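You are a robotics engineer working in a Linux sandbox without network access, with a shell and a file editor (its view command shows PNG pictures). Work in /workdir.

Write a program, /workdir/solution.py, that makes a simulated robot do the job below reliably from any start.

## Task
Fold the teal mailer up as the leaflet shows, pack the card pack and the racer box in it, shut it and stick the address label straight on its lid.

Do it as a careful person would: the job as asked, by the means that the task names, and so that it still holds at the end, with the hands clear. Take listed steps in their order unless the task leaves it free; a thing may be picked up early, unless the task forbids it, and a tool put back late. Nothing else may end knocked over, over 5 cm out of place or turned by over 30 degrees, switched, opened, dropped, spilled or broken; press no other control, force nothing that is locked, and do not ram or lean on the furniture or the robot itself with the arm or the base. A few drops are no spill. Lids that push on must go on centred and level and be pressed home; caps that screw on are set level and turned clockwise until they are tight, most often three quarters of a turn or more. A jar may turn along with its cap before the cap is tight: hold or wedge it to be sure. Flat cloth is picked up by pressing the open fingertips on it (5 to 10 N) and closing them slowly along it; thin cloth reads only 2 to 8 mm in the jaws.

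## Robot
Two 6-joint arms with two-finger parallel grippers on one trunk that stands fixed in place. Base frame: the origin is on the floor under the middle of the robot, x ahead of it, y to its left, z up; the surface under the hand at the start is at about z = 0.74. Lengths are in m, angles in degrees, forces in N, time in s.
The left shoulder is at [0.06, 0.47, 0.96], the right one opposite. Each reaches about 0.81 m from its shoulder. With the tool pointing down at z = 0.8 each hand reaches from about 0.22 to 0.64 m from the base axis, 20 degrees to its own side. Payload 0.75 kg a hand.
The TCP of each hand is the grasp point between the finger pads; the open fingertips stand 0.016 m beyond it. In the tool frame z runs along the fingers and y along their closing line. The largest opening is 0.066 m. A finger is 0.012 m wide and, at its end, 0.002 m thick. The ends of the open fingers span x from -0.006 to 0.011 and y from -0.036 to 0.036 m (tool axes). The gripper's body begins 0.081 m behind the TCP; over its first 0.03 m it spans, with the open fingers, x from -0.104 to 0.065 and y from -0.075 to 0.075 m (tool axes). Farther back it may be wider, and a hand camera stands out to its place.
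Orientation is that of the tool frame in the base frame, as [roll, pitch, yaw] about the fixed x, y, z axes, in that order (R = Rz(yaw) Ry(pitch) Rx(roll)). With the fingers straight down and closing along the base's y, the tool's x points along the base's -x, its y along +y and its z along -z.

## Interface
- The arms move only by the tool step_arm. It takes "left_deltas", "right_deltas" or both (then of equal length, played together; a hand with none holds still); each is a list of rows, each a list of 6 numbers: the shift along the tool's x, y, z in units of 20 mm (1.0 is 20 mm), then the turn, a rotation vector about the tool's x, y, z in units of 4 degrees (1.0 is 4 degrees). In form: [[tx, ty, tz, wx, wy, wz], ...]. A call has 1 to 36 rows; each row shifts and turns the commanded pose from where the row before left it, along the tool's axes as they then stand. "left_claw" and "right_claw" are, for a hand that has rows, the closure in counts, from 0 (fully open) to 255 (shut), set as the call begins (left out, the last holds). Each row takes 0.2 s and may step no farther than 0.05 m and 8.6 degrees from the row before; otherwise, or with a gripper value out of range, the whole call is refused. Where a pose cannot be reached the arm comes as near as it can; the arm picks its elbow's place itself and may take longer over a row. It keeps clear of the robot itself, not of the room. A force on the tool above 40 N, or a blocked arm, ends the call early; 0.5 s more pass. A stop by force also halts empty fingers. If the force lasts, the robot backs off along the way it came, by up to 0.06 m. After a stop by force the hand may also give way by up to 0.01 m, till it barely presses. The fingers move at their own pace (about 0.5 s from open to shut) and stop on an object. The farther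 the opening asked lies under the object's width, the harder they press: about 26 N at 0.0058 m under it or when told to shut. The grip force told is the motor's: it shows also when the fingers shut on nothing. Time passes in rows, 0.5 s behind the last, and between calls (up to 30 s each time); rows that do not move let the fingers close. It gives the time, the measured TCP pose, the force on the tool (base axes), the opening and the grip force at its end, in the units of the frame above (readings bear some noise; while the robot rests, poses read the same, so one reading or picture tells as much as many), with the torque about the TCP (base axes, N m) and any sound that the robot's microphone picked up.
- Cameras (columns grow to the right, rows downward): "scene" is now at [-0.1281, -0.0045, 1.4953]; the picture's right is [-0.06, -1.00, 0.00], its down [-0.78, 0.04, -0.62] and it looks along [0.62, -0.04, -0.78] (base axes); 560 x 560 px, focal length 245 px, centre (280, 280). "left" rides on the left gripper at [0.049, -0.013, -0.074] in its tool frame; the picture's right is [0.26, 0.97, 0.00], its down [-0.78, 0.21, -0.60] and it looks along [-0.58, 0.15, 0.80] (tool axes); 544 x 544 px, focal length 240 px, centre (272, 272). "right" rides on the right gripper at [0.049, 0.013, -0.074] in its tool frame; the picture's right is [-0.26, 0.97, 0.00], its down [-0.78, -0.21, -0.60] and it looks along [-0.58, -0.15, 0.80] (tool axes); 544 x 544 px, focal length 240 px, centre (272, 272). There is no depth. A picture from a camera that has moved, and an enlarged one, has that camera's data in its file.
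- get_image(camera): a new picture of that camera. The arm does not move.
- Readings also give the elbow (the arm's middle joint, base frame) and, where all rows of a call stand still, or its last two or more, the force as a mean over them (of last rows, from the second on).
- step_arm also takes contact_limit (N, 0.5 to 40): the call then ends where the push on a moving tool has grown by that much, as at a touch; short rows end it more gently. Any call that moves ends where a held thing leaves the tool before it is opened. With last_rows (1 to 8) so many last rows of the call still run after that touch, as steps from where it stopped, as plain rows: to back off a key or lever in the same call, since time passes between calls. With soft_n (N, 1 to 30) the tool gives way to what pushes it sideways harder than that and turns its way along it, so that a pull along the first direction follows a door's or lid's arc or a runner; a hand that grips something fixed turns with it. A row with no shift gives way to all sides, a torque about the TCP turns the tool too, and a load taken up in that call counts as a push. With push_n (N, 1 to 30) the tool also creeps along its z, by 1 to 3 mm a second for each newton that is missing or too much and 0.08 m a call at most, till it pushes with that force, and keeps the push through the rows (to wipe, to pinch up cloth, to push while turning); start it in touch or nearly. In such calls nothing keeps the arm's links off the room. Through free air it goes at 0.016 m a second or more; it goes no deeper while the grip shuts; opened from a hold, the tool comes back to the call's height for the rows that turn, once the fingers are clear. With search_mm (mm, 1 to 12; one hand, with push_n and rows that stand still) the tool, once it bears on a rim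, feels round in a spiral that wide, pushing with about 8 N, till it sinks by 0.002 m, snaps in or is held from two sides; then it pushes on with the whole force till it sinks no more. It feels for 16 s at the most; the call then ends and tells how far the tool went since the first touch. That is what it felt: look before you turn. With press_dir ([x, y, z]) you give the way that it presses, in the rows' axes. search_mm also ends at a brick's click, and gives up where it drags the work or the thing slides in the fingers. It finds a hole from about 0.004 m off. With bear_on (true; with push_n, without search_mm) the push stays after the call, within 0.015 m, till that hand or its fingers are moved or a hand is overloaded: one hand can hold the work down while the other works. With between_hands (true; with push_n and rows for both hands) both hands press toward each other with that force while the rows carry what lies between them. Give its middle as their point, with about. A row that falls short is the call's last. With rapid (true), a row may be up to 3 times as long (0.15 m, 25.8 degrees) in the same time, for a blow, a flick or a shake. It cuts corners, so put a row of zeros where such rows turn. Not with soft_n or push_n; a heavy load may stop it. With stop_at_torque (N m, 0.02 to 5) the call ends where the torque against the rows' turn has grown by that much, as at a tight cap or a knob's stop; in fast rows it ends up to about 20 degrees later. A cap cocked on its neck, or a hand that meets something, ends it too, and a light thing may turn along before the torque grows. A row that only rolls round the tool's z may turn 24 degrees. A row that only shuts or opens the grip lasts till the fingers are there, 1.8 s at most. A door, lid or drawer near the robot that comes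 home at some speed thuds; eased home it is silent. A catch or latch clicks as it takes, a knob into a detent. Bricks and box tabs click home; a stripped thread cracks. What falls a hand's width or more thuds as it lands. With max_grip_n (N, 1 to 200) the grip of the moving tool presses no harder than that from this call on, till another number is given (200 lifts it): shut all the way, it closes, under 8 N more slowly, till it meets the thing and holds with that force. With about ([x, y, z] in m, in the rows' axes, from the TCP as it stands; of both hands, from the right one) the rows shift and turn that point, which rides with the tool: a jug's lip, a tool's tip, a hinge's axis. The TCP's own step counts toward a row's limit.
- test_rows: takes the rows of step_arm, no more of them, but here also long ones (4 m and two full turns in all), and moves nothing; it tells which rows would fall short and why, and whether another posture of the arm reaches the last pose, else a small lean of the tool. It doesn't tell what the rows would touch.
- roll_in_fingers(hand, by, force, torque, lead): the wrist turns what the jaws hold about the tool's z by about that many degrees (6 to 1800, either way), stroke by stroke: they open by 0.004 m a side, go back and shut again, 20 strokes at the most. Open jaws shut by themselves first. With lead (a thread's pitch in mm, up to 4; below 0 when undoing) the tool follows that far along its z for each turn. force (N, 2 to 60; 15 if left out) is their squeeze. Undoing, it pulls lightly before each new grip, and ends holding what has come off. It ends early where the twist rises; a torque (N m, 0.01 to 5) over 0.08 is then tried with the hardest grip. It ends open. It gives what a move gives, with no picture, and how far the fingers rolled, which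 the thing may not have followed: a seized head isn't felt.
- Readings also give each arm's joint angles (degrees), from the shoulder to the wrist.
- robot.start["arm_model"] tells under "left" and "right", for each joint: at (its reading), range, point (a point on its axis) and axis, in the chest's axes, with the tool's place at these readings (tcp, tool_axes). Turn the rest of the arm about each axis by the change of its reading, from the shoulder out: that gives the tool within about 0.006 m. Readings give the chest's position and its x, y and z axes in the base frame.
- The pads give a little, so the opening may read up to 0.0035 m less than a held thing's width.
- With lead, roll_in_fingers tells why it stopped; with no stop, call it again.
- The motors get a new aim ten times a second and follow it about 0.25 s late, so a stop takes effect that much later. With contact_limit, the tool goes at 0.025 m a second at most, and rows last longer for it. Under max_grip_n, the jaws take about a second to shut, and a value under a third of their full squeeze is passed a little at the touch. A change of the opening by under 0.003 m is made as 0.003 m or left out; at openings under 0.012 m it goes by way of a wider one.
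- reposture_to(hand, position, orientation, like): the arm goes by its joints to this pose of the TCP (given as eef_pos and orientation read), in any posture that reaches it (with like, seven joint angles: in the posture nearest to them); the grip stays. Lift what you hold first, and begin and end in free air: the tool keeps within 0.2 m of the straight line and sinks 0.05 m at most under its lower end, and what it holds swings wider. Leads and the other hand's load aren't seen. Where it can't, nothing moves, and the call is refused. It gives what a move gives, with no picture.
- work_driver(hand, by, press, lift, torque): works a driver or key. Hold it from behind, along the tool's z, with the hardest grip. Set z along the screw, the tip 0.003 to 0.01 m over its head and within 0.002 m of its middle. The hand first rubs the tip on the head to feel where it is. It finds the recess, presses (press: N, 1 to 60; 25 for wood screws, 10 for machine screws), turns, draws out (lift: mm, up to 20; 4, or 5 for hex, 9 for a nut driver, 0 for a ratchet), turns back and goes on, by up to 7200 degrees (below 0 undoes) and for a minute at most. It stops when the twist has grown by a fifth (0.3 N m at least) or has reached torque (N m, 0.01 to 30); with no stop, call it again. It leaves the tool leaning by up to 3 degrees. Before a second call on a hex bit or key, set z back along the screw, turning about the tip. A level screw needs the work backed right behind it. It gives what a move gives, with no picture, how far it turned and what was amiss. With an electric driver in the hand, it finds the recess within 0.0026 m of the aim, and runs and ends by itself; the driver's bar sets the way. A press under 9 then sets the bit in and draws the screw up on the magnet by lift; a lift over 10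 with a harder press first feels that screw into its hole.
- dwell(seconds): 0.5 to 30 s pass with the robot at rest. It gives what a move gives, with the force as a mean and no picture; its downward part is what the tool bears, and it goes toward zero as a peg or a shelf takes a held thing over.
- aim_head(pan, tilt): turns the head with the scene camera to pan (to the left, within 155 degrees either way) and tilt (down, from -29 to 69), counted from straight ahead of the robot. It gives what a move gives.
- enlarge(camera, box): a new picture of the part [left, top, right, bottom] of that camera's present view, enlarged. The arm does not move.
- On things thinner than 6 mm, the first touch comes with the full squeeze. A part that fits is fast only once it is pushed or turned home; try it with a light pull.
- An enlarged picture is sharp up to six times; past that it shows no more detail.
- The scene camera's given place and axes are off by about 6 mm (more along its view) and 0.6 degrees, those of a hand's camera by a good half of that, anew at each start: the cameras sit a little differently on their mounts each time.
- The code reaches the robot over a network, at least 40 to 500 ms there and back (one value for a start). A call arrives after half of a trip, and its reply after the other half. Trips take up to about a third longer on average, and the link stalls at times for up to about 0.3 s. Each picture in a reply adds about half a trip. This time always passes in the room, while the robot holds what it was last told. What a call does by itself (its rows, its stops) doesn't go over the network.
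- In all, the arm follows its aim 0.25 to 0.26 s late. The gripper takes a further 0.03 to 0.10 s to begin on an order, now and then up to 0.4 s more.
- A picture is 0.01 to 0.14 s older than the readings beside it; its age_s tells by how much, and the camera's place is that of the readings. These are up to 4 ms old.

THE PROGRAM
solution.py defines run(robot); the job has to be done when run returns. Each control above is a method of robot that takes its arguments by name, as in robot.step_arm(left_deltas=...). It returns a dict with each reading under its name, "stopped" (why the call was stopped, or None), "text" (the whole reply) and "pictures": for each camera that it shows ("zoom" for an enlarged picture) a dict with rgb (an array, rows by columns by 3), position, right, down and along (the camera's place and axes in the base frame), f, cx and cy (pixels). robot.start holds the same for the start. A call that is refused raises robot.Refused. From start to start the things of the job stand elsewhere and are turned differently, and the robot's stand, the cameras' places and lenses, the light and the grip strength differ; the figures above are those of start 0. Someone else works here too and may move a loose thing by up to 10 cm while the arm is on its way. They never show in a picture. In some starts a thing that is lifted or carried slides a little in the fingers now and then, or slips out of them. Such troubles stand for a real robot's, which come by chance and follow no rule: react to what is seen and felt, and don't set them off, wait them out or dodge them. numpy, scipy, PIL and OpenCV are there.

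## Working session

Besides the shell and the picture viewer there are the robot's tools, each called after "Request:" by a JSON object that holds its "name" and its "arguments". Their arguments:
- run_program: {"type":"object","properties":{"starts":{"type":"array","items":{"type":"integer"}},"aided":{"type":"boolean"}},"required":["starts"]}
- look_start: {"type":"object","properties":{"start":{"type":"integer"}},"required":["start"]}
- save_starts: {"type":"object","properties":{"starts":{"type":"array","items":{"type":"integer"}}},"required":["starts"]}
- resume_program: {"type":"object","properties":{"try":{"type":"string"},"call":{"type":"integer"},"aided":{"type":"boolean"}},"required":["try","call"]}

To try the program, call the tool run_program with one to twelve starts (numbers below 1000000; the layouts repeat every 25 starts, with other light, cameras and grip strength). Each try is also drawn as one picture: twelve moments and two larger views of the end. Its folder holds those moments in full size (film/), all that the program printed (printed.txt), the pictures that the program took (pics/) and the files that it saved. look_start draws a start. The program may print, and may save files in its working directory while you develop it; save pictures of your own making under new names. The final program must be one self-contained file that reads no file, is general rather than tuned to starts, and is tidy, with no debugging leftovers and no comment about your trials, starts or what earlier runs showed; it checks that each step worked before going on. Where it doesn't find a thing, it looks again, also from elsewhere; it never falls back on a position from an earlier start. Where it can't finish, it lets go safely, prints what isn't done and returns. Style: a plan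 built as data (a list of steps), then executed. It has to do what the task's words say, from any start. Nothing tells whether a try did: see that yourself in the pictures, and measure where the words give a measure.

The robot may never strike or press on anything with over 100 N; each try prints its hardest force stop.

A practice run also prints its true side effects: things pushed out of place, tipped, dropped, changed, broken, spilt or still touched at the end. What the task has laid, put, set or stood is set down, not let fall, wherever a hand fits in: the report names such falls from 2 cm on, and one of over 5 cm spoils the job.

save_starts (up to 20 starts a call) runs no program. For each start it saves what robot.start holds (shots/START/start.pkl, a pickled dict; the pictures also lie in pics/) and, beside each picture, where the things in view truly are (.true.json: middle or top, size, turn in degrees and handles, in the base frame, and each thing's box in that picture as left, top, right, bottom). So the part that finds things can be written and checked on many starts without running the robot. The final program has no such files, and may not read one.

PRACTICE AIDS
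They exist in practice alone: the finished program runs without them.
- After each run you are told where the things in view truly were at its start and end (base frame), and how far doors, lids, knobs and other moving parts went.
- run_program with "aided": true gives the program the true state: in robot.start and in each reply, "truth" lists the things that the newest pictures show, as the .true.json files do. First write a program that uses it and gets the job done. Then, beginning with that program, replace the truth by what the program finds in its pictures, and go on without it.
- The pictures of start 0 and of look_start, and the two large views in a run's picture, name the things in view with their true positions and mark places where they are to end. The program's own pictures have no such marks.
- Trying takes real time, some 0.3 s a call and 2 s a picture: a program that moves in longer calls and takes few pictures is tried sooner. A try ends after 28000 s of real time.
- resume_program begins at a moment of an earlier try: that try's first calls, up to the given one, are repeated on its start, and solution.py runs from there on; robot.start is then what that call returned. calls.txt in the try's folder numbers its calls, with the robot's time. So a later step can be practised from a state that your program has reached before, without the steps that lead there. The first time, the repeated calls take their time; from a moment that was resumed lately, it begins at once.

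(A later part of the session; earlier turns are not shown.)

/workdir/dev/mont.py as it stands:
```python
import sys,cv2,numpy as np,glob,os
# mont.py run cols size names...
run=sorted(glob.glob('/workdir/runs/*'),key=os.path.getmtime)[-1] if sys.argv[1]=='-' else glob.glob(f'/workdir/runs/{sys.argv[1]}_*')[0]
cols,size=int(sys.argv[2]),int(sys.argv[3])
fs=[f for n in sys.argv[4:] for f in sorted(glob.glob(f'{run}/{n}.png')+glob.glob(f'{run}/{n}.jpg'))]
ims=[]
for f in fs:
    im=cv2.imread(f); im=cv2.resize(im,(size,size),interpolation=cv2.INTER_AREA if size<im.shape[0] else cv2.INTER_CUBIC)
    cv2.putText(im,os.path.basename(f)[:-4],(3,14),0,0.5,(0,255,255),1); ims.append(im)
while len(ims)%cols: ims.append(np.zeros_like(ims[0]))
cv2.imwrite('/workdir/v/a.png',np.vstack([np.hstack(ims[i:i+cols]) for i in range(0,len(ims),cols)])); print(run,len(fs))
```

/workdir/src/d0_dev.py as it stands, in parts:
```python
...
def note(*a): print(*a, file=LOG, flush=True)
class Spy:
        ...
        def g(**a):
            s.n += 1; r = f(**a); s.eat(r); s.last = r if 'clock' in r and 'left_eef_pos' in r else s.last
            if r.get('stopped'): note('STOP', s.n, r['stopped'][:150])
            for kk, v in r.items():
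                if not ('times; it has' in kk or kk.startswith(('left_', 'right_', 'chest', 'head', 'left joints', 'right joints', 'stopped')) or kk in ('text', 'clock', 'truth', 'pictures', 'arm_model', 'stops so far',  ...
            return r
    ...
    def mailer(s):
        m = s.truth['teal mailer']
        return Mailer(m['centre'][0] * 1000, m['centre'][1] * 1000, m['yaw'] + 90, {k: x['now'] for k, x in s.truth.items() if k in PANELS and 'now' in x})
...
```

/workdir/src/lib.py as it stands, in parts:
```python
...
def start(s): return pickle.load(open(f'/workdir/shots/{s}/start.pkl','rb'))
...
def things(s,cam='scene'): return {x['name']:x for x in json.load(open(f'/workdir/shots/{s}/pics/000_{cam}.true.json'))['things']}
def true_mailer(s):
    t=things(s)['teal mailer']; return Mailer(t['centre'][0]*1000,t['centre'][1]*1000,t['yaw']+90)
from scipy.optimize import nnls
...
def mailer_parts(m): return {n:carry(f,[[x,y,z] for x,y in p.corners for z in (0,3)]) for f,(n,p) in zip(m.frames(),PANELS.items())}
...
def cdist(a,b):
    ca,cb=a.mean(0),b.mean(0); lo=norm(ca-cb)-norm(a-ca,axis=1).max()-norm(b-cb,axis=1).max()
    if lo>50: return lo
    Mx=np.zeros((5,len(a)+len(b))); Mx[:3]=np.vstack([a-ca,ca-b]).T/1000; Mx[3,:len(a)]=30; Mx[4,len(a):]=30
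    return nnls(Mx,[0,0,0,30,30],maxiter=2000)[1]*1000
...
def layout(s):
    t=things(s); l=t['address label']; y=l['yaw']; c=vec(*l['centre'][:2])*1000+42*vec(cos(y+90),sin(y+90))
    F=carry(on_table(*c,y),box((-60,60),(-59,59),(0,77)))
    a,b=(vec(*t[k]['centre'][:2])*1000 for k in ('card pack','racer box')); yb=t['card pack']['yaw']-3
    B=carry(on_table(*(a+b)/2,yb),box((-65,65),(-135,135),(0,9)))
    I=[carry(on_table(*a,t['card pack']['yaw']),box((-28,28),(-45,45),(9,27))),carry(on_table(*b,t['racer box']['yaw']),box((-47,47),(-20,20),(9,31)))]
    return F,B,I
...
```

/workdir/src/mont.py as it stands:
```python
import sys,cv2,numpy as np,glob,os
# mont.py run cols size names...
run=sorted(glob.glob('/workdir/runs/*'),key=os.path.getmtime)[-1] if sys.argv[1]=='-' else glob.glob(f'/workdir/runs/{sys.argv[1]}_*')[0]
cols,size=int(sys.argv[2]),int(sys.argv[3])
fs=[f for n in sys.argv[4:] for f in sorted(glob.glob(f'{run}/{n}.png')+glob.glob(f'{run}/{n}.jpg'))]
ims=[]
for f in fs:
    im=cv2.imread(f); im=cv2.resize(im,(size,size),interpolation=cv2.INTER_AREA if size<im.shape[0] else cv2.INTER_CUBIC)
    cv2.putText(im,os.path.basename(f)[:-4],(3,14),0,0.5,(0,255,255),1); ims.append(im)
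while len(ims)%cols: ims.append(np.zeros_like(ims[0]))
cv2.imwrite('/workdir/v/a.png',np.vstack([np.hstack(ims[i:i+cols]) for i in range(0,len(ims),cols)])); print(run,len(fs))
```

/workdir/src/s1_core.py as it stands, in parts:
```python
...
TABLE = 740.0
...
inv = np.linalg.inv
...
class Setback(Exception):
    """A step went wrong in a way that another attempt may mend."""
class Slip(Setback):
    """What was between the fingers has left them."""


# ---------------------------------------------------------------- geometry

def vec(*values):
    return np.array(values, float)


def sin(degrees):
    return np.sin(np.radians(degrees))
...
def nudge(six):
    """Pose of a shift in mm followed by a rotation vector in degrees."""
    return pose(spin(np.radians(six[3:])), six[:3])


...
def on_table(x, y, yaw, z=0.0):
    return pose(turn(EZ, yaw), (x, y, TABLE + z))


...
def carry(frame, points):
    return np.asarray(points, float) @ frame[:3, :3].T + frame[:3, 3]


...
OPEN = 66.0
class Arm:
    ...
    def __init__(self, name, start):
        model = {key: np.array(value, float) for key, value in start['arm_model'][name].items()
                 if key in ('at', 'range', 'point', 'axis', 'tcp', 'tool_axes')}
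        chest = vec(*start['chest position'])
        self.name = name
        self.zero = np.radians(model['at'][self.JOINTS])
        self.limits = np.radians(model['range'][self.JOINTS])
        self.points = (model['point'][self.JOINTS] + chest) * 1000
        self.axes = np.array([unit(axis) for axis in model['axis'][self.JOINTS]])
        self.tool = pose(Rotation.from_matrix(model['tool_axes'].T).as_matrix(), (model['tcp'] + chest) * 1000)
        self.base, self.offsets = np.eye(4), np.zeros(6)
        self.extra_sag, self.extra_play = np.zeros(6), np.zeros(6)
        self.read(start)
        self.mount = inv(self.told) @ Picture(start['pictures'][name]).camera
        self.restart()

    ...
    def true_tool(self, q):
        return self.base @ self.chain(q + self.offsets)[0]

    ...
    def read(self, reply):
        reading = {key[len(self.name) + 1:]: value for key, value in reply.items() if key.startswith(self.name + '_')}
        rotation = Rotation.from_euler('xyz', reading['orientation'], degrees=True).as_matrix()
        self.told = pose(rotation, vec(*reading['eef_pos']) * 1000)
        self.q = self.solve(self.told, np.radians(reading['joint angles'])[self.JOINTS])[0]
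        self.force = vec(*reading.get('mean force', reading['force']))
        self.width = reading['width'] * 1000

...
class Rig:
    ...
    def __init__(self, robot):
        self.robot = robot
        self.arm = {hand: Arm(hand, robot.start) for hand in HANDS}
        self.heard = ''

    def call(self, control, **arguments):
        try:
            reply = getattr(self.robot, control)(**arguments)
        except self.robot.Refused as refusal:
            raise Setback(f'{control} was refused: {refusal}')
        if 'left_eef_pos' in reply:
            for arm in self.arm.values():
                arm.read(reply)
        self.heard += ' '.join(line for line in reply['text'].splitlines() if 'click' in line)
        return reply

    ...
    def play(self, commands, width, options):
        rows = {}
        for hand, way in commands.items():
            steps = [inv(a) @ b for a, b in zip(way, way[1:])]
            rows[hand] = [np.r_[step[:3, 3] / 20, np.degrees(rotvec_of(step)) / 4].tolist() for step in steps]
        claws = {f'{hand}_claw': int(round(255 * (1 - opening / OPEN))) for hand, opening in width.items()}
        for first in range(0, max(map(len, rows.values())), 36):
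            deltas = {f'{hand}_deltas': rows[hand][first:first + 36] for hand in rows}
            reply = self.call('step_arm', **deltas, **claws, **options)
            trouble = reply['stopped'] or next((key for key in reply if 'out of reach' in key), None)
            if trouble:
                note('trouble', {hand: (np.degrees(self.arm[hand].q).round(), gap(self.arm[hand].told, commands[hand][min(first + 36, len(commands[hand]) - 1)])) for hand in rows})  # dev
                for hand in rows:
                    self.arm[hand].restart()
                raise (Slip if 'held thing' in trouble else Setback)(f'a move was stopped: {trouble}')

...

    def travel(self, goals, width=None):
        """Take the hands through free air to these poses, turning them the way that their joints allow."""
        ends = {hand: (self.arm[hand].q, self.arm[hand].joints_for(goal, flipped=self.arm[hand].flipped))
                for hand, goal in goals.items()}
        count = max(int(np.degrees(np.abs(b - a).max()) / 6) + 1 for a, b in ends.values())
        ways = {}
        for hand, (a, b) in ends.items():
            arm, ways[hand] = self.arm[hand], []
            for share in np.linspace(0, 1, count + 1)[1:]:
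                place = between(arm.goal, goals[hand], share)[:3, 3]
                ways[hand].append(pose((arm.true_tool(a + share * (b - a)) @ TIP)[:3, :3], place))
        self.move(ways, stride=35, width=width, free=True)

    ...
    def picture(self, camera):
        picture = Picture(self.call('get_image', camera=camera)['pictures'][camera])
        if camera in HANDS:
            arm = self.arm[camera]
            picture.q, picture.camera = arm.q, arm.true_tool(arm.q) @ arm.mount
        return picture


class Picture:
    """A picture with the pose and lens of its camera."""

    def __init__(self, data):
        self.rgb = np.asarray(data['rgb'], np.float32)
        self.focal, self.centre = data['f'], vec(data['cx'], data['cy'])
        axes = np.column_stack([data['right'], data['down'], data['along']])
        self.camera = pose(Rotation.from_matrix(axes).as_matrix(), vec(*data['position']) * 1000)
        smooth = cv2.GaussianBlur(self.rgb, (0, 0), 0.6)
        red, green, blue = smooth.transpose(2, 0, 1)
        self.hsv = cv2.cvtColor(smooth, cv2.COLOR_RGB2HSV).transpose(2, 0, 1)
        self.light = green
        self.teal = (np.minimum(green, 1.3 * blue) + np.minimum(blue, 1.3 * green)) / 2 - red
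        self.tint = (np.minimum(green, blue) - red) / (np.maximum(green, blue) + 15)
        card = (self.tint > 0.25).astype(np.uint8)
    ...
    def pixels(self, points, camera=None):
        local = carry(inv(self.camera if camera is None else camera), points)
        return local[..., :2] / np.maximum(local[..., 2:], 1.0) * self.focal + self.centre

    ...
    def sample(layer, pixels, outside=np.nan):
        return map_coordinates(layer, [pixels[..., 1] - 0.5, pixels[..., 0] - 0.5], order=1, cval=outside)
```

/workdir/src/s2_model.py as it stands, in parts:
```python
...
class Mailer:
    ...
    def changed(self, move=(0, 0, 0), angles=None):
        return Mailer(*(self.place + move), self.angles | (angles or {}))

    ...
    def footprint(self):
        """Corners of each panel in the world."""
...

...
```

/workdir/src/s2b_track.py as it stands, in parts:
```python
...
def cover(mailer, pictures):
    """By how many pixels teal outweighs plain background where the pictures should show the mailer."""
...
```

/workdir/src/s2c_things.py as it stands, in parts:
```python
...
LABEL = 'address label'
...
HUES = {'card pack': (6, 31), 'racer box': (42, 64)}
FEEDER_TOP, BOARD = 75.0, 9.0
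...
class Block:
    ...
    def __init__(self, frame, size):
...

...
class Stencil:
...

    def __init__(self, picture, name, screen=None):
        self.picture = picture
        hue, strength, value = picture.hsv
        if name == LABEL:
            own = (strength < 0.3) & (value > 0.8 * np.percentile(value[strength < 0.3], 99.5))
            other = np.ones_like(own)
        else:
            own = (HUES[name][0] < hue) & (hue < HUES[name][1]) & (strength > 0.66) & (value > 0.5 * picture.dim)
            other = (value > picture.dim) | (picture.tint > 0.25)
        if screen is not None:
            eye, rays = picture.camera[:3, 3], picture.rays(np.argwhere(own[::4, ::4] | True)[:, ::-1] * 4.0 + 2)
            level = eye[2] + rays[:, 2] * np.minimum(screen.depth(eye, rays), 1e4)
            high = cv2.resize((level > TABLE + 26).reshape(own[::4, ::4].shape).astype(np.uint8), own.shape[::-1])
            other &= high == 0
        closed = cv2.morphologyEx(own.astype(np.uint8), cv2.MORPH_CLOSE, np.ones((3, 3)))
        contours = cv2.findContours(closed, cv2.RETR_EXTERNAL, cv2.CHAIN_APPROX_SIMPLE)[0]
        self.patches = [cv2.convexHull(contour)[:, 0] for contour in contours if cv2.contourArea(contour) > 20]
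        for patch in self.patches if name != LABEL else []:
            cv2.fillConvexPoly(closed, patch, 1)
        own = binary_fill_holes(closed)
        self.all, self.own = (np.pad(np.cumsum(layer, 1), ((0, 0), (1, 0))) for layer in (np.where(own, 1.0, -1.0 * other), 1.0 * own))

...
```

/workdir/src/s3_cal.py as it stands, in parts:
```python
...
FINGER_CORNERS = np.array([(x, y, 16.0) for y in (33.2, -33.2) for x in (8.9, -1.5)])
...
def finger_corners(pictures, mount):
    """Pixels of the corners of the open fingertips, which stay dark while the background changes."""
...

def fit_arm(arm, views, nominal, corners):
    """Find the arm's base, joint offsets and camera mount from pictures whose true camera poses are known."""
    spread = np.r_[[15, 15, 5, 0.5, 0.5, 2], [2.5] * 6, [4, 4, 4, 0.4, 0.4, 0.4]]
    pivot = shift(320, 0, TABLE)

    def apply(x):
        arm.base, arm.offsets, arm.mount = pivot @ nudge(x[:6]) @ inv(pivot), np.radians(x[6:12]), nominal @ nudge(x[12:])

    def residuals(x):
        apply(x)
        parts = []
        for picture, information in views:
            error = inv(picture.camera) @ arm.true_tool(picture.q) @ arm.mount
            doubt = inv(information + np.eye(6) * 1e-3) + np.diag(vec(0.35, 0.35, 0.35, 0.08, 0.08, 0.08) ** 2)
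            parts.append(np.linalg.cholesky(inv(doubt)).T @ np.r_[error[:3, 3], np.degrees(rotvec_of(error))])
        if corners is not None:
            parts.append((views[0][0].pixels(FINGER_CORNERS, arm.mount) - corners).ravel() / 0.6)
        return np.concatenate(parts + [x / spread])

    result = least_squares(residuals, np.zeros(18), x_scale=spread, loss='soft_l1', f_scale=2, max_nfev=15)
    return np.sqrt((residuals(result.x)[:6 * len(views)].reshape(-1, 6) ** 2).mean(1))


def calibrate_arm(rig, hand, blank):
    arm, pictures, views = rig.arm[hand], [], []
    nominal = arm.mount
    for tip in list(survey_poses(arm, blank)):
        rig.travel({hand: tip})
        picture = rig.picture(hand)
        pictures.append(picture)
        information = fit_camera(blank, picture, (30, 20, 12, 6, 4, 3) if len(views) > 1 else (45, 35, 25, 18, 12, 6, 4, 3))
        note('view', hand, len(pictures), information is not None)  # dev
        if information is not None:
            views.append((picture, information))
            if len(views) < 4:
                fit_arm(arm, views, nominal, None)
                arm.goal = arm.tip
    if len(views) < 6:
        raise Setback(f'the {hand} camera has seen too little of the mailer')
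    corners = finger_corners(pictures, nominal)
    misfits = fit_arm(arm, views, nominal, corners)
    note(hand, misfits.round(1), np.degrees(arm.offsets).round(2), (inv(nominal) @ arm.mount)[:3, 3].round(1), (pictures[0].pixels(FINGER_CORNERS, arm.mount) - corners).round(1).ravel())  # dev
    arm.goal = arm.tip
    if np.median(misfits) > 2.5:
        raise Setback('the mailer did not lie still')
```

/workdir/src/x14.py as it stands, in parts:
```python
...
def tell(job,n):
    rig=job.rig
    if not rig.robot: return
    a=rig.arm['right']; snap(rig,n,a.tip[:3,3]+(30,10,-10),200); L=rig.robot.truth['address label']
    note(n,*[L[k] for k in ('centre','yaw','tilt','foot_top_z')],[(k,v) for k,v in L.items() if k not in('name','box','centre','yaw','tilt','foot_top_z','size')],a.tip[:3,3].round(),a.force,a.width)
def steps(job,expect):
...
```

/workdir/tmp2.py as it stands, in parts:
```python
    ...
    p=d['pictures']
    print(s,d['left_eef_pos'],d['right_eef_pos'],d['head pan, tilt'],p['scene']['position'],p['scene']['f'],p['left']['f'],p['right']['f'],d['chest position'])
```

```bash
cd /workdir/src; cat v2.py v5.py o18.py | cut -c1-260; cat > /tmp/l.py <<'E'
from lib import *
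for s in range(25):
    m=true_mailer(s); F,B,I=layout(s); t=things(s); l=t['address label']
    fp=np.vstack(m.footprint())
    print(s,m.place.round(),'board y>',B[:,1].min().round(),'x',B[:,0].min().round(),B[:,0].max().round(),'feed y<',F[:,1].max().round(),'x',F[:,0].min().round(),F[:,0].max().round(),'blank x',fp[:,0].min().round(),fp[:,0].max().round(),'y',fp[:,1].min().round(),fp[:,1].max().round(),'lab',(np.array(l['centre'][:2])*1000).round(),round(l['yaw']+90))
E
OMP_NUM_THREADS=1 PYTHONPATH=. python3 /tmp/l.py
```

```text
from vl import *
import sys
CAM=pickle.load(open('/workdir/v/cam13.pkl','rb')); rg=np.random.default_rng(1)
def sides(h): return [f'{h} {p}' for p in SIDE_PARTS]
CASES={18:['left front ear'],17:[],19:['front wall','left front ear','right front ear'],20:['left front ear','left back ear'],21:sides('left'),15:sides('left'),8:sides('left')+['back wall','front wall'],
 23:['right front ear','right back ear'],27:['right front ear','right back ear'],28:sides('right'),31:sides('right'),39:sides('right'),35:sides('right')+['left wing'],58:['tuck flap'],59:['left wing'],60:['right wing'],61:['lid','tuck flap'],62:['lid'],55:['li
def one(i):
    d,P,m=load(i); P['scene'].camera=CAM; doubt=CASES[i]
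    g=m.changed(rg.normal(0,1,3)*(SIG,SIG,SIG/4),{k:v+rg.normal(0,2) for k,v in m.angles.items() if k!='floor'}|{k:(90 if abs(m.angles[k]-90)>25 or 'wall' in k and k[0] in 'lr' or rg.random()<.5 else 0) for k in doubt})
    t=time.time(); r=track(g,list(P.values()),doubt); t=time.time()-t
    print(i,f'{t:.1f}s q={quality(r,list(P.values())):.2f}',(r.place-m.place).round(1),' '.join(f"{short(k)}={v:.0f}/{m.angles[k]:.0f}{'' if k in d['seen'] else '?'}" for k,v in r.angles.items() if k in loose_creases(r) and (abs(v-m.angles[k])>3 or k in doubt)
    return r,P
SIG=float(sys.argv[1])
for i in (eval(sys.argv[2]) if len(sys.argv)>2 else CASES): r,P=one(i)
sheet([overlay(r,P[k]) for k in ('left','scene','right')],3,520)
from vl import *
def truth(t,n):
    if n==LABEL: L=t[n]; return on_table(L['centre'][0]*1000,L['centre'][1]*1000,L['yaw']+90,75)
    return true_things(t)[n][0]
if __name__=='__main__':
  for s in range(0):
    t=things(s); p=Picture(start(s)['pictures']['scene']); T=truth(t,LABEL)
    b=find_label(p); print(s,f'{b.score:.2f}',(b.frame-T)[:2,3].round(),round(wrap(yaw_of(b.frame)-yaw_of(T))),end=' | ')
  print(); CAM=pickle.load(open('/workdir/v/cam13.pkl','rb'))
  for i in (40,41,42,57,58,59):
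    d,P,m=load(i); P['scene'].camera=CAM; row=str(i); t0=time.time()
    for n in HUES:
        T=truth(d['truth'],n)
        try: b=find_goods(n,[P['left'],P['scene']]+[P['right']]*(i>50),m); row+=f" | {n} {(b.frame-T)[:3,3].round(1)} {wrap(yaw_of(b.frame)-yaw_of(T),180):.1f} {b.size[1]} q{b.score:.2f}"
        except Setback as e: row+=f' | {e}'
    print(row,f'{time.time()-t0:.1f}')
from lib import *
from o13 import label_frame, clear
import itertools,sys
def lgrip(f,side,beta,psi,phi,cam,x=-32):
    return f@shift(x,side*14,0)@pose(turn(EX,side*phi)@turn(EY,psi)@turn(EZ,side*(90+beta))@np.column_stack([cam*EY,-cam*EZ,-EX]))
A=ARM['right']
def ok(G,fl):
    try:
        q=None; mg=99
        for t in (drawn_back(G,50),G,raised(G,60)):
            q=A.joints_for(t,q,fl); mg=min(mg,np.degrees(np.minimum(q-A.limits[:,0],A.limits[:,1]-q)).min(),abs(np.degrees(q[4])))
        return mg
    except Setback: return -1
side=int(sys.argv[1])
for beta,psi,phi in eval(sys.argv[2]):
    res=[]
    for s in range(25):
        b=(-99,'')
        for cam in (1,-1):
            G=lgrip(label_frame(s),side,beta,psi,phi,cam)
            for fl in (False,True):
                m=ok(G,fl)
                if m>3:
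                    c=clear(s,G); b=max(b,(min(c[0],40),m,f"{'+' if cam>0 else '-'}{'f' if fl else ''}"))
        res.append(f'{b[0]}{b[2]}' if b[0]>-99 else 'X')
    print(side,beta,psi,phi,':',*res,flush=True)Traceback (most recent call last):
  File "/tmp/l.py", line 1, in <module>
    from lib import *
  File "/workdir/src/lib.py", line 2, in <module>
    for f in sorted(glob.glob('/workdir/src/s[0-9]*.py'))+['/workdir/src/d0_dev.py']: exec(compile(open(f).read(),f,'exec'))
                                                                                      ~~~~^^^^^^^^^^^^^^^^^^^^^^^^^^^^^^^^^^
  File "/workdir/src/s1_core.py", line 8, in <module>
    import cv2
ModuleNotFoundError: No module named 'cv2'
```

```bash
cd /workdir/src; echo $PYTHONPATH; cp /tmp/l.py l1.py; OMP_NUM_THREADS=1 python3 l1.py
```

```text
0 [286.  -6.  27.] board y> 210.0 x 262.0 453.0 feed y< -354.0 x 311.0 448.0 blank x 128.0 573.0 y -233.0 221.0 lab [ 338. -431.] 10
1 [ 372. -130.   35.] board y> 253.0 x 176.0 450.0 feed y< -370.0 x 285.0 435.0 blank x 199.0 647.0 y -347.0 101.0 lab [ 320. -432.] -18
2 [329.   9.  -3.] board y> 212.0 x 203.0 502.0 feed y< -307.0 x 231.0 357.0 blank x 203.0 623.0 y -222.0 240.0 lab [ 252. -374.] 4
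3 [277.  24. -32.] board y> 266.0 x 353.0 635.0 feed y< -289.0 x 240.0 377.0 blank x 113.0 557.0 y -202.0 245.0 lab [ 267. -351.] -10
4 [267. -44.   7.] board y> 206.0 x 181.0 365.0 feed y< -294.0 x 231.0 361.0 blank x 136.0 563.0 y -277.0 189.0 lab [ 254. -364.] 6
5 [348. -25.  33.] board y> 265.0 x 275.0 489.0 feed y< -322.0 x 188.0 343.0 blank x 181.0 626.0 y -245.0 203.0 lab [ 227. -384.] -23
6 [ 353. -168.   51.] board y> 185.0 x 219.0 430.0 feed y< -445.0 x 288.0 410.0 blank x 143.0 590.0 y -351.0 98.0 lab [ 307. -506.] -2
7 [350. 110. -19.] board y> 370.0 x 168.0 457.0 feed y< -262.0 x 275.0 438.0 blank x 201.0 644.0 y -123.0 343.0 lab [ 321. -366.] 32
8 [303.  25.  16.] board y> 194.0 x 205.0 443.0 feed y< -392.0 x 208.0 330.0 blank x 158.0 599.0 y -209.0 259.0 lab [ 227. -453.] -2
9 [361. -38. -20.] board y> 211.0 x 354.0 520.0 feed y< -347.0 x 321.0 481.0 blank x 211.0 654.0 y -270.0 194.0 lab [ 364. -408.] -28
10 [ 321. -115.  -16.] board y> 172.0 x 230.0 522.0 feed y< -379.0 x 333.0 466.0 blank x 176.0 617.0 y -349.0 119.0 lab [ 358. -452.] 8
11 [361.  74.  24.] board y> 251.0 x 427.0 601.0 feed y< -273.0 x 282.0 444.0 blank x 206.0 651.0 y -156.0 304.0 lab [ 327. -333.] -30
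12 [ 328. -115.    8.] board y> 145.0 x 263.0 481.0 feed y< -351.0 x 191.0 346.0 blank x 195.0 624.0 y -349.0 119.0 lab [ 230. -413.] -23
13 [348.   0.   0.] board y> 244.0 x 270.0 440.0 feed y< -286.0 x 252.0 387.0 blank x 227.0 639.0 y -229.0 229.0 lab [ 278. -348.] -9
14 [282. -24.  37.] board y> 202.0 x 290.0 582.0 feed y< -355.0 x 232.0 354.0 blank x 104.0 553.0 y -237.0 210.0 lab [ 251. -418.] 2
15 [ 389. -105.  -24.] board y> 199.0 x 227.0 446.0 feed y< -349.0 x 222.0 354.0 blank x 234.0 679.0 y -335.0 125.0 lab [ 246. -421.] 7
16 [ 322. -116.  -46.] board y> 200.0 x 192.0 421.0 feed y< -333.0 x 235.0 394.0 blank x 122.0 571.0 y -370.0 79.0 lab [ 277. -432.] 27
17 [250.  83.  -1.] board y> 315.0 x 195.0 378.0 feed y< -274.0 x 250.0 370.0 blank x 127.0 542.0 y -147.0 313.0 lab [ 268. -334.] -1
18 [293. -13.  31.] board y> 213.0 x 203.0 486.0 feed y< -356.0 x 278.0 402.0 blank x 131.0 574.0 y -235.0 212.0 lab [ 298. -421.] 3
19 [380. -87. -60.] board y> 167.0 x 260.0 395.0 feed y< -324.0 x 289.0 434.0 blank x 156.0 604.0 y -370.0 74.0 lab [ 321. -386.] -15
20 [280.  95. -15.] board y> 353.0 x 213.0 361.0 feed y< -252.0 x 210.0 375.0 blank x 136.0 576.0 y -139.0 329.0 lab [ 258. -311.] -34
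21 [283. -42.  18.] board y> 188.0 x 197.0 491.0 feed y< -371.0 x 310.0 477.0 blank x 135.0 578.0 y -275.0 191.0 lab [ 360. -429.] -38
22 [344. -56. -49.] board y> 206.0 x 255.0 549.0 feed y< -294.0 x 335.0 489.0 blank x 138.0 585.0 y -318.0 132.0 lab [ 373. -387.] 22
23 [366.  63.  17.] board y> 329.0 x 283.0 565.0 feed y< -281.0 x 280.0 442.0 blank x 219.0 661.0 y -171.0 297.0 lab [ 325. -341.] -30
24 [330. -87.  16.] board y> 203.0 x 212.0 465.0 feed y< -321.0 x 239.0 401.0 blank x 185.0 626.0 y -321.0 147.0 lab [ 284. -423.] 30
```

```bash
cd /workdir/src; cat > l2.py <<'E'
from lib import *
def find_board(picture):
    cell = 4.0
    x, y = np.meshgrid(np.arange(150, 750, cell), np.arange(-100, 800, cell), indexing='ij')
    spots = picture.pixels(np.stack([x, y, np.full_like(x, TABLE + BOARD)], -1))
    hue, strength, _ = picture.hsv
    tan = ((22 < hue) & (hue < 48) & (0.3 < strength) & (strength < 0.62)).astype(np.float32)
    tan = cv2.morphologyEx((Picture.sample(tan, spots, 0) > 0.5).astype(np.uint8), cv2.MORPH_OPEN, np.ones((3, 3)))
    tan = cv2.morphologyEx(tan, cv2.MORPH_CLOSE, np.ones((5, 5)))
    count, marks, stats, _ = cv2.connectedComponentsWithStats(tan)
    k=1+stats[1:,4].argmax()
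    return np.column_stack([x[marks==k], y[marks==k]]), sorted(stats[1:,4]*16)[::-1]
for s in range(25):
    m=true_mailer(s); F,B,I=layout(s); t=things(s); S=start(s)
    p=Picture(S['pictures']['scene']); b,ar=find_board(p)
    y0=np.clip(0,F[:,1].max()+245,B[:,1].min()-245)
    T=vec(297,y0,0); cl=[]
    for sh in np.linspace(0,1,12):
        P=mailer_parts(m.changed(sh*(T-m.place))); cl.append([min(cdist(v,O) for v in P.values()) for O in (B,F)])
    cl=np.array(cl)
    print(s,t['teal mailer'].get('foot_top_z'),S['head pan, tilt'],'board',B[:,1].min().round(),b[:,1].min(),[int(a) for a in ar[:3]],'y0',y0.round(),'clear',cl[0].round(),cl.min(0).round())
E
OMP_NUM_THREADS=1 python3 l2.py
```

```text
0 [0.74, 0.743] [-3.2, 51.7] board 210.0 212.0 [23872, 1904, 848] y0 -35.0 clear [19. 90.] [ 8. 57.]
1 [0.74, 0.743] [-2.8, 51.3] board 253.0 260.0 [17392, 752, 608] y0 0.0 clear [79. 65.] [27. 54.]
2 [0.74, 0.743] [-3.8, 52.6] board 212.0 192.0 [24880, 992, 608] y0 -33.0 clear [ 3. 77.] [ 3. 46.]
3 [0.74, 0.743] [-1.5, 61.0] board 266.0 280.0 [24240, 1936, 944] y0 0.0 clear [ 24. 102.] [24. 54.]
4 [0.74, 0.743] [3.0, 68.8] board 206.0 316.0 [13488, 5264, 1744] y0 -39.0 clear [20. 27.] [16. 26.]
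5 [0.74, 0.743] [-0.9, 51.8] board 265.0 260.0 [25280, 1120, 944] y0 0.0 clear [ 85. 105.] [41. 54.]
6 [0.74, 0.743] [-5.7, 53.7] board 185.0 192.0 [24736, 1760, 1152] y0 -60.0 clear [90. 67.] [16. 67.]
7 [0.74, 0.743] [4.8, 54.7] board 370.0 380.0 [18976, 2496, 336] y0 0.0 clear [ 62. 124.] [51. 42.]
8 [0.74, 0.743] [-3.5, 68.8] board 194.0 208.0 [21840, 2512, 1024] y0 -51.0 clear [  0. 150.] [ 0. 56.]
9 [0.74, 0.743] [1.0, 49.1] board 211.0 216.0 [21616, 2336, 1152] y0 -34.0 clear [29. 79.] [29. 70.]
10 [0.74, 0.743] [-2.5, 62.3] board 172.0 180.0 [23424, 1120, 496] y0 -73.0 clear [62. 53.] [51. 50.]
11 [0.74, 0.743] [1.1, 48.1] board 251.0 240.0 [21216, 1568, 688] y0 0.0 clear [  0. 107.] [ 0. 44.]
12 [0.74, 0.743] [-7.2, 59.7] board 145.0 136.0 [23008, 1456, 480] y0 -100.0 clear [38. 30.] [28. 24.]
13 [0.74, 0.743] [1.5, 52.3] board 244.0 244.0 [21856, 2816, 1360] y0 -1.0 clear [15. 52.] [15. 50.]
14 [0.74, 0.743] [-10.9, 58.5] board 202.0 212.0 [23296, 1792, 912] y0 -43.0 clear [ 17. 106.] [17. 57.]
15 [0.74, 0.743] [-2.4, 65.1] board 199.0 200.0 [23312, 1200, 816] y0 -46.0 clear [91. 15.] [16. 15.]
16 [0.74, 0.743] [-4.8, 48.6] board 200.0 204.0 [24016, 2560, 624] y0 -45.0 clear [128.   0.] [16.  0.]
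17 [0.74, 0.743] [10.1, 59.2] board 315.0 328.0 [21264, 2368, 2016] y0 0.0 clear [ 8. 78.] [ 8. 45.]
18 [0.74, 0.743] [0.2, 56.0] board 213.0 236.0 [25152, 640, 336] y0 -32.0 clear [ 3. 91.] [ 3. 52.]
19 [0.74, 0.743] [-0.2, 62.7] board 167.0 160.0 [22688, 1984, 1120] y0 -78.0 clear [68.  1.] [14.  1.]
20 [0.74, 0.743] [11.7, 68.5] board 353.0 344.0 [22624, 1968, 1216] y0 0.0 clear [28. 95.] [28. 23.]
21 [0.74, 0.743] [-6.7, 50.9] board 188.0 200.0 [22608, 592, 384] y0 -57.0 clear [ 5. 79.] [ 5. 70.]
22 [0.74, 0.743] [-1.3, 55.6] board 206.0 200.0 [22928, 944, 864] y0 -39.0 clear [58.  3.] [53.  3.]
23 [0.74, 0.743] [1.7, 48.0] board 329.0 336.0 [21520, 3520, 1280] y0 0.0 clear [38. 92.] [38. 50.]
24 [0.74, 0.743] [-1.6, 50.1] board 203.0 220.0 [23328, 2080, 704] y0 -42.0 clear [57.  2.] [16.  2.]
```

```bash
cd /workdir/src; python3 mont.py 074 4 380 t0 t3 t5 u0 u1 u2 u3 u6; cat ../runs/074_start13/log.txt | cut -c1-200 | head -20
```

```text
/workdir/runs/074_start13 8
t0 [0.278, -0.348, 0.815] -99.0 0 [0.814, 0.816] [] [ 247. -381.  838.] [1.8 0.2 0.7] 51.3
t1 [0.278, -0.348, 0.815] -99.0 0 [0.814, 0.816] [] [ 251. -343.  809.] [-5.8 -1.9  4.5] 51.3
t2 [0.28, -0.349, 0.823] -99.0 0 [0.815, 0.831] [] [ 252. -341.  831.] [ 0.1 -0.4 -8.3] 51.3
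t3 [0.283, -0.35, 0.827] -103.0 0 [0.815, 0.838] [] [ 246. -354.  823.] [ 0.67  7.95 15.19] 0.0
t4 [0.274, -0.354, 0.85] -83.0 57 [0.815, 0.886] [] [ 244. -353.  870.] [ 0.2 -0.3 -7.1] 0.0
t5 [0.274, -0.354, 0.914] -80.0 60 [0.877, 0.951] [] [ 244. -352.  935.] [ 1.1  0.3 -6.8] 0.0
u0 [0.396, 0.018, 0.844] -78.0 41 [0.819, 0.869] [] [364.   7. 858.] [ 8.3  9.6 -6.4] 0.0
== checkpoint hover call 806 t 1425.0
u1 [0.398, 0.022, 0.824] -80.0 29 [0.806, 0.842] [] [365.   6. 831.] [ 0.7 -0.9  3.2] 0.0
u2 [0.397, 0.018, 0.815] -82.0 11 [0.805, 0.825] [] [365.   1. 816.] [1.3 1.5 3.8] 0.0
u3 [0.397, 0.017, 0.814] -82.0 12 [0.805, 0.823] [] [364.  -0. 814.] [-0.2 -0.4  2.4] 0.0
u4 [0.398, 0.016, 0.816] -81.0 5 [0.805, 0.826] [] [365.   4. 820.] [-0.09 -1.16 -6.63] 14.1
u5 [0.397, 0.014, 0.807] -81.0 5 [0.804, 0.811] [] [364. -26. 821.] [ 8.5  7.7 -7.6] 14.1
u6 [0.397, 0.014, 0.806] -81.0 2 [0.804, 0.808] [] [ 372. -290.  962.] [ 1.9 -0.4 -4.3] 14.1
look [396.  11.  -1.] fw=89 bw=91 l=92 tf=88 lfe=90 lbe=90? low=90 lwt=94 liw=86 lw=89 rfe=90 rbe=90? row=90 rwt=82 riw=97 rw=91  ('c', array([ -0.6, -23. ,   3. ]), 0) ('r', array([ 2.4, 37. ,  3. ])
== checkpoint stuck call 833 t 1451.1
```

View /workdir/v/a.png

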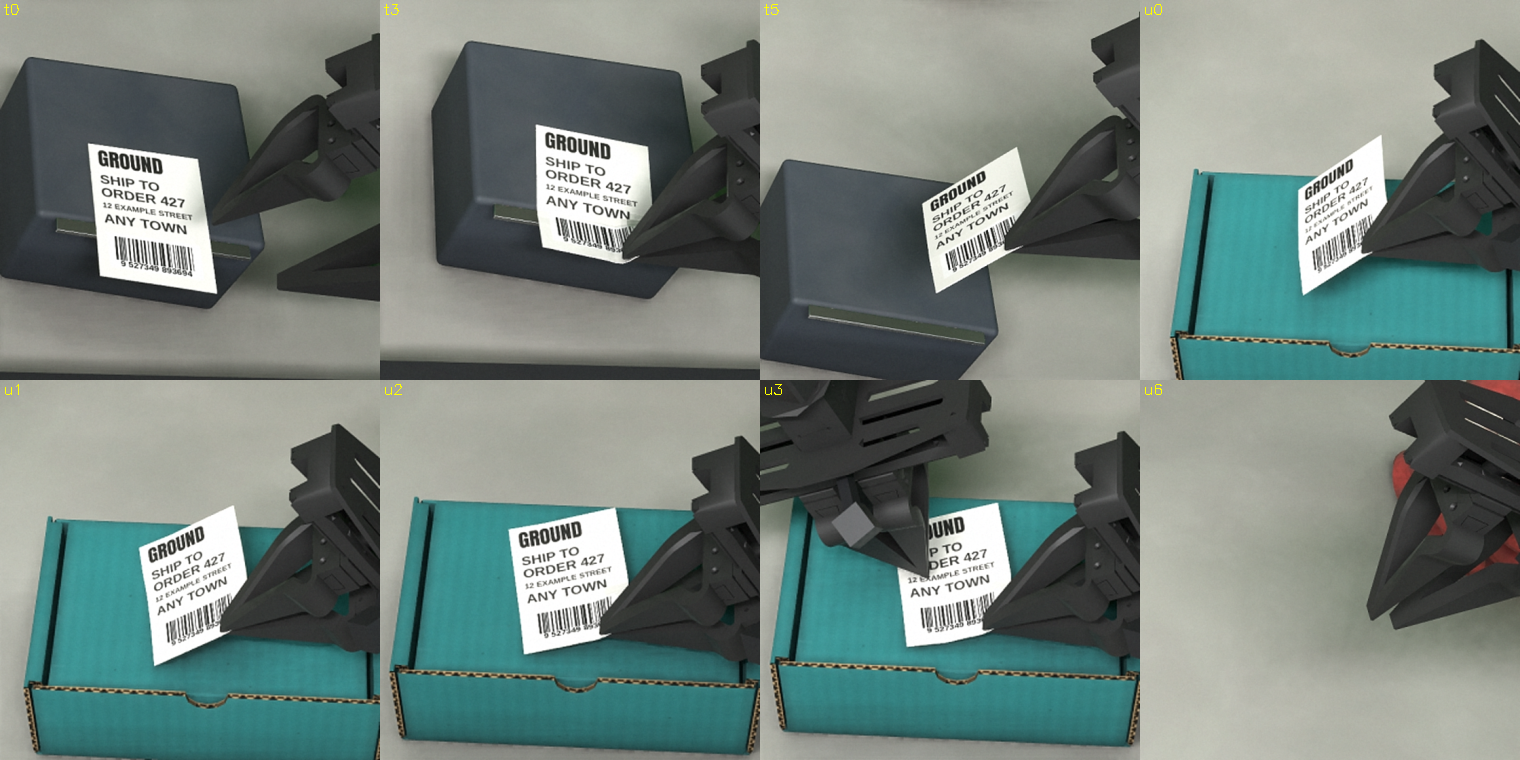

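```bash
cd /workdir/src; mkdir -p old && cp s*.py d0_dev.py old/ && python3 - <<'E'
import re
def sub(f,a,b,n=1):
    s=open(f).read(); assert s.count(a)>=1,(f,a); open(f,'w').write(s.replace(a,b) if n==0 else s.replace(a,b,n))
f='s1_core.py'
sub(f,'import itertools\n','import itertools\nfrom functools import partial\n')
sub(f,'''    """What was between the fingers has left them."""
''','''    """What was between the fingers has left them."""


class Moved(Setback):
    """A thing is no longer where it was seen."""


class Stuck(Exception):
    """A step has failed too often."""
''')
sub(f,"""        self.mount = inv(self.told) @ Picture(start['pictures'][name]).camera
""","""        self.mount = self.told_mount = inv(self.told) @ Picture(start['pictures'][name]).camera
        self.asked = OPEN
""")
sub(f,"""        self.heard = ''
""","""        self.head, self.view, self.clicks = np.eye(4), None, 0
""")
sub(f,"""        self.heard += ' '.join(line for line in reply['text'].splitlines() if 'click' in line)
""","""        self.clicks += str(reply.get('heard')).count('click')
""")
sub(f,"""        for first in range(0, max(map(len, rows.values())), 36):
""","""        for hand, opening in width.items():
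            self.arm[hand].asked = opening
        for first in range(0, max(map(len, rows.values())), 36):
""")
sub(f,"""            picture.q, picture.camera = arm.q, arm.true_tool(arm.q) @ arm.mount
        return picture
""","""            picture.q, picture.camera = arm.q, arm.true_tool(arm.q) @ arm.mount
        else:
            picture.camera, self.view = picture.camera @ self.head, picture
        return picture

    def close_up(self, point, span):
        \"\"\"The head's view of this many millimetres round a point.\"\"\"
        size = len(self.view.rgb)
        half = min(span * self.view.focal / carry(inv(self.view.camera), point)[2], size) / 2
        middle = np.clip(self.view.pixels(point), half, size - half)
        box = np.r_[middle - half, middle + half].astype(int).tolist()
        picture = Picture(self.call('enlarge', camera='scene', box=box)['pictures']['zoom'])
        picture.camera = self.view.camera
        return picture

    def correct_head(self, camera):
        self.head, self.view.camera = self.head @ inv(self.view.camera) @ camera, camera
""")
sub(f,"""    def travel(self, goals, width=None):""","""    def travel(self, goals, width=None, **options):""")
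sub(f,"""stride=35, width=width, free=True)""","""width=width, free=True, **{'stride': 35} | options)""")
f='s3_cal.py'
sub(f,"""    arm, pictures, views = rig.arm[hand], [], []
    nominal = arm.mount
""","""    arm, pictures, views = rig.arm[hand], [], []
""")
sub(f,"def fit_arm(arm, views, nominal, corners):","def fit_arm(arm, views, corners=None):")
sub(f,"""        arm.base, arm.offsets, arm.mount = pivot @ nudge(x[:6]) @ inv(pivot), np.radians(x[6:12]), nominal @ nudge(x[12:])
""","""        arm.base, arm.offsets = pivot @ nudge(x[:6]) @ inv(pivot), np.radians(x[6:12])
        arm.mount = arm.told_mount @ nudge(x[12:])
""")
sub(f,"fit_arm(arm, views, nominal, None)","fit_arm(arm, views)")
sub(f,"finger_corners(pictures, nominal)","finger_corners(pictures, arm.told_mount)")
sub(f,"fit_arm(arm, views, nominal, corners)","fit_arm(arm, views, corners)")
sub(f,"        note('view', hand, len(pictures), information is not None)  # dev\n","")
s=open(f).read(); s=re.sub(r"    note\(hand, misfits.*\n","    note(hand, len(pictures), misfits.round(1), np.degrees(arm.offsets).round(2), (inv(arm.told_mount) @ arm.mount)[:3, 3].round(1), None if corners is None else np.abs(pictures[0].pixels(FINGER_CORNERS, arm.mount) - corners).max().round(1))  # dev\n",s); open(f,'w').write(s)
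f='s2b_track.py'
open(f,'a').write('''

def rove(mailer, pictures):
    """The best of many places round the one where the mailer was."""
    moves = itertools.product(range(-120, 121, 40), range(-120, 121, 40), range(-45, 46, 15))
    return max(map(mailer.changed, moves), key=lambda other: cover(other, pictures))
''')
f='s2c_things.py'
sub(f,'''    def __init__(self, picture, name, screen=None):
        self.picture = picture
        hue, strength, value = picture.hsv
        if name == LABEL:
            own = (strength < 0.3) & (value > 0.8 * np.percentile(value[strength < 0.3], 99.5))
            other = np.ones_like(own)
        else:
            own = (HUES[name][0] < hue) & (hue < HUES[name][1]) & (strength > 0.66) & (value > 0.5 * picture.dim)
            other = (value > picture.dim) | (picture.tint > 0.25)
''','''    def __init__(self, picture, name, screen=None, on_dark=False):
        self.picture = picture
        hue, strength, value = picture.hsv
        if name == LABEL:
            own = (strength < 0.3) & (value > 0.8 * np.percentile(value[strength < 0.3], 99.5))
        else:
            own = (HUES[name][0] < hue) & (hue < HUES[name][1]) & (strength > 0.66) & (value > 0.5 * picture.dim)
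        other = (value > picture.dim) | (picture.tint > 0.25) | on_dark
''')
open(f,'a').write('''

def find_board_edge(picture):
    """How far to the right the tan board reaches that the goods lie on."""
    cell = 4.0
    x, y = np.meshgrid(np.arange(150, 750, cell), np.arange(-100, 800, cell), indexing='ij')
    hue, strength, _ = picture.hsv
    tan = ((22 < hue) & (hue < 48) & (0.3 < strength) & (strength < 0.62)).astype(np.float32)
    tan = Picture.sample(tan, picture.pixels(np.stack([x, y, np.full_like(x, TABLE + BOARD)], -1)), 0) > 0.5
    tan = cv2.morphologyEx(tan.astype(np.uint8), cv2.MORPH_OPEN, np.ones((3, 3)))
    patches = cv2.connectedComponentsWithStats(cv2.morphologyEx(tan, cv2.MORPH_CLOSE, np.ones((5, 5))))[2][1:]
    edges = [y[0, left] for left, _, _, _, area in patches if area * cell ** 2 > 4000]
    if not edges:
        raise Setback('the board is not in view')
    return min(edges)
''')
E
cat > l3.py <<'E'
from lib import *
for s in range(25):
    p=Picture(start(s)['pictures']['scene']); t=things(s); L=t[LABEL]; f=on_table(L['centre'][0]*1000,L['centre'][1]*1000,L['yaw']+90,75)
    v=p.hsv[2]; g=np.mgrid[-38:39:2,-27:28:2].reshape(2,-1).T
    lab=Picture.sample(v,p.pixels(carry(f,np.c_[g,0*g[:,0]])))
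    ring=Picture.sample(v,p.pixels(carry(on_table(*f[:2,3],0),[(x,y,0) for x in range(40,200,10) for y in (100,120,-130,-150)])))
    mid=Picture.sample(v,p.pixels([(x,y,TABLE) for x in range(450,600,10) for y in range(-200,200,20)]))
    print(s,find_board_edge(p),np.percentile(lab,90).round(),np.nanpercentile(ring,(50,90)).round(),np.nanpercentile(mid,(50,90)).round(),end=' | ')
E
OMP_NUM_THREADS=1 python3 l3.py; ls ../runs/074_start13/pics | head -40 | tr '\n' ' '; cat $(ls ../runs/074_start13/pics/*zoom.json | head -1)
```

```text
0 212.0 203.0 [122. 146.] [131. 158.] | 1 260.0 192.0 [110. 138.] [114. 140.] | 2 192.0 216.0 [133. 160.] [129. 161.] | 3 280.0 249.0 [151. 176.] [164. 184.] | 4 212.0 238.0 [124. 152.] [113. 160.] | 5 260.0 244.0 [163. 187.] [150. 195.] | 6 192.0 218.0 [140. 159.] [131. 160.] | 7 380.0 162.0 [ 95. 119.] [ 77. 111.] | 8 208.0 210.0 [146. 164.] [148. 181.] | 9 216.0 207.0 [119. 146.] [128. 154.] | 10 180.0 213.0 [125. 151.] [135. 162.] | 11 240.0 216.0 [108. 153.] [121. 140.] | 12 136.0 233.0 [126. 143.] [130. 158.] | 13 244.0 250.0 [157. 200.] [160. 194.] | 14 212.0 233.0 [138. 160.] [147. 170.] | 15 200.0 215.0 [124. 158.] [125. 146.] | 16 204.0 212.0 [118. 122.] [147. 156.] | 17 328.0 217.0 [118. 136.] [115. 142.] | 18 236.0 201.0 [118. 141.] [123. 148.] | 19 160.0 222.0 [115. 127.] [125. 158.] | 20 344.0 241.0 [127. 161.] [111. 143.] | 21 200.0 239.0 [157. 175.] [158. 184.] | 22 200.0 234.0 [133. 138.] [141. 160.] | 23 336.0 238.0 [140. 176.] [152. 167.] | 24 220.0 200.0 [108. 130.] [110. 133.] | 855_zoom.json 855_zoom.png 860_scene.json 860_scene.png 861_zoom.json 861_zoom.png 863_zoom.json 863_zoom.png 865_zoom.json 865_zoom.png 869_zoom.json 869_zoom.png 871_zoom.json 871_zoom.png 873_zoom.json 873_zoom.png 879_zoom.json 879_zoom.png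 881_zoom.json 881_zoom.png 883_zoom.json 883_zoom.png 890_zoom.json 890_zoom.png 892_zoom.json 892_zoom.png 894_zoom.json 894_zoom.png 897_zoom.json 897_zoom.png 898_zoom.json 898_zoom.png 899_left.json 899_left.png 900_right.json 900_right.png 901_zoom.json 901_zoom.png 902_zoom.json 902_zoom.png {"position": [-0.1287, 0.002, 1.4944], "right": [0.0262, -0.9997, 0.0], "down": [-0.7913, -0.0207, -0.6111], "along": [0.6109, 0.016, -0.7915], "f": 3602.4, "cx": -96.0, "cy": 256.0, "age_s": 0.104}
```

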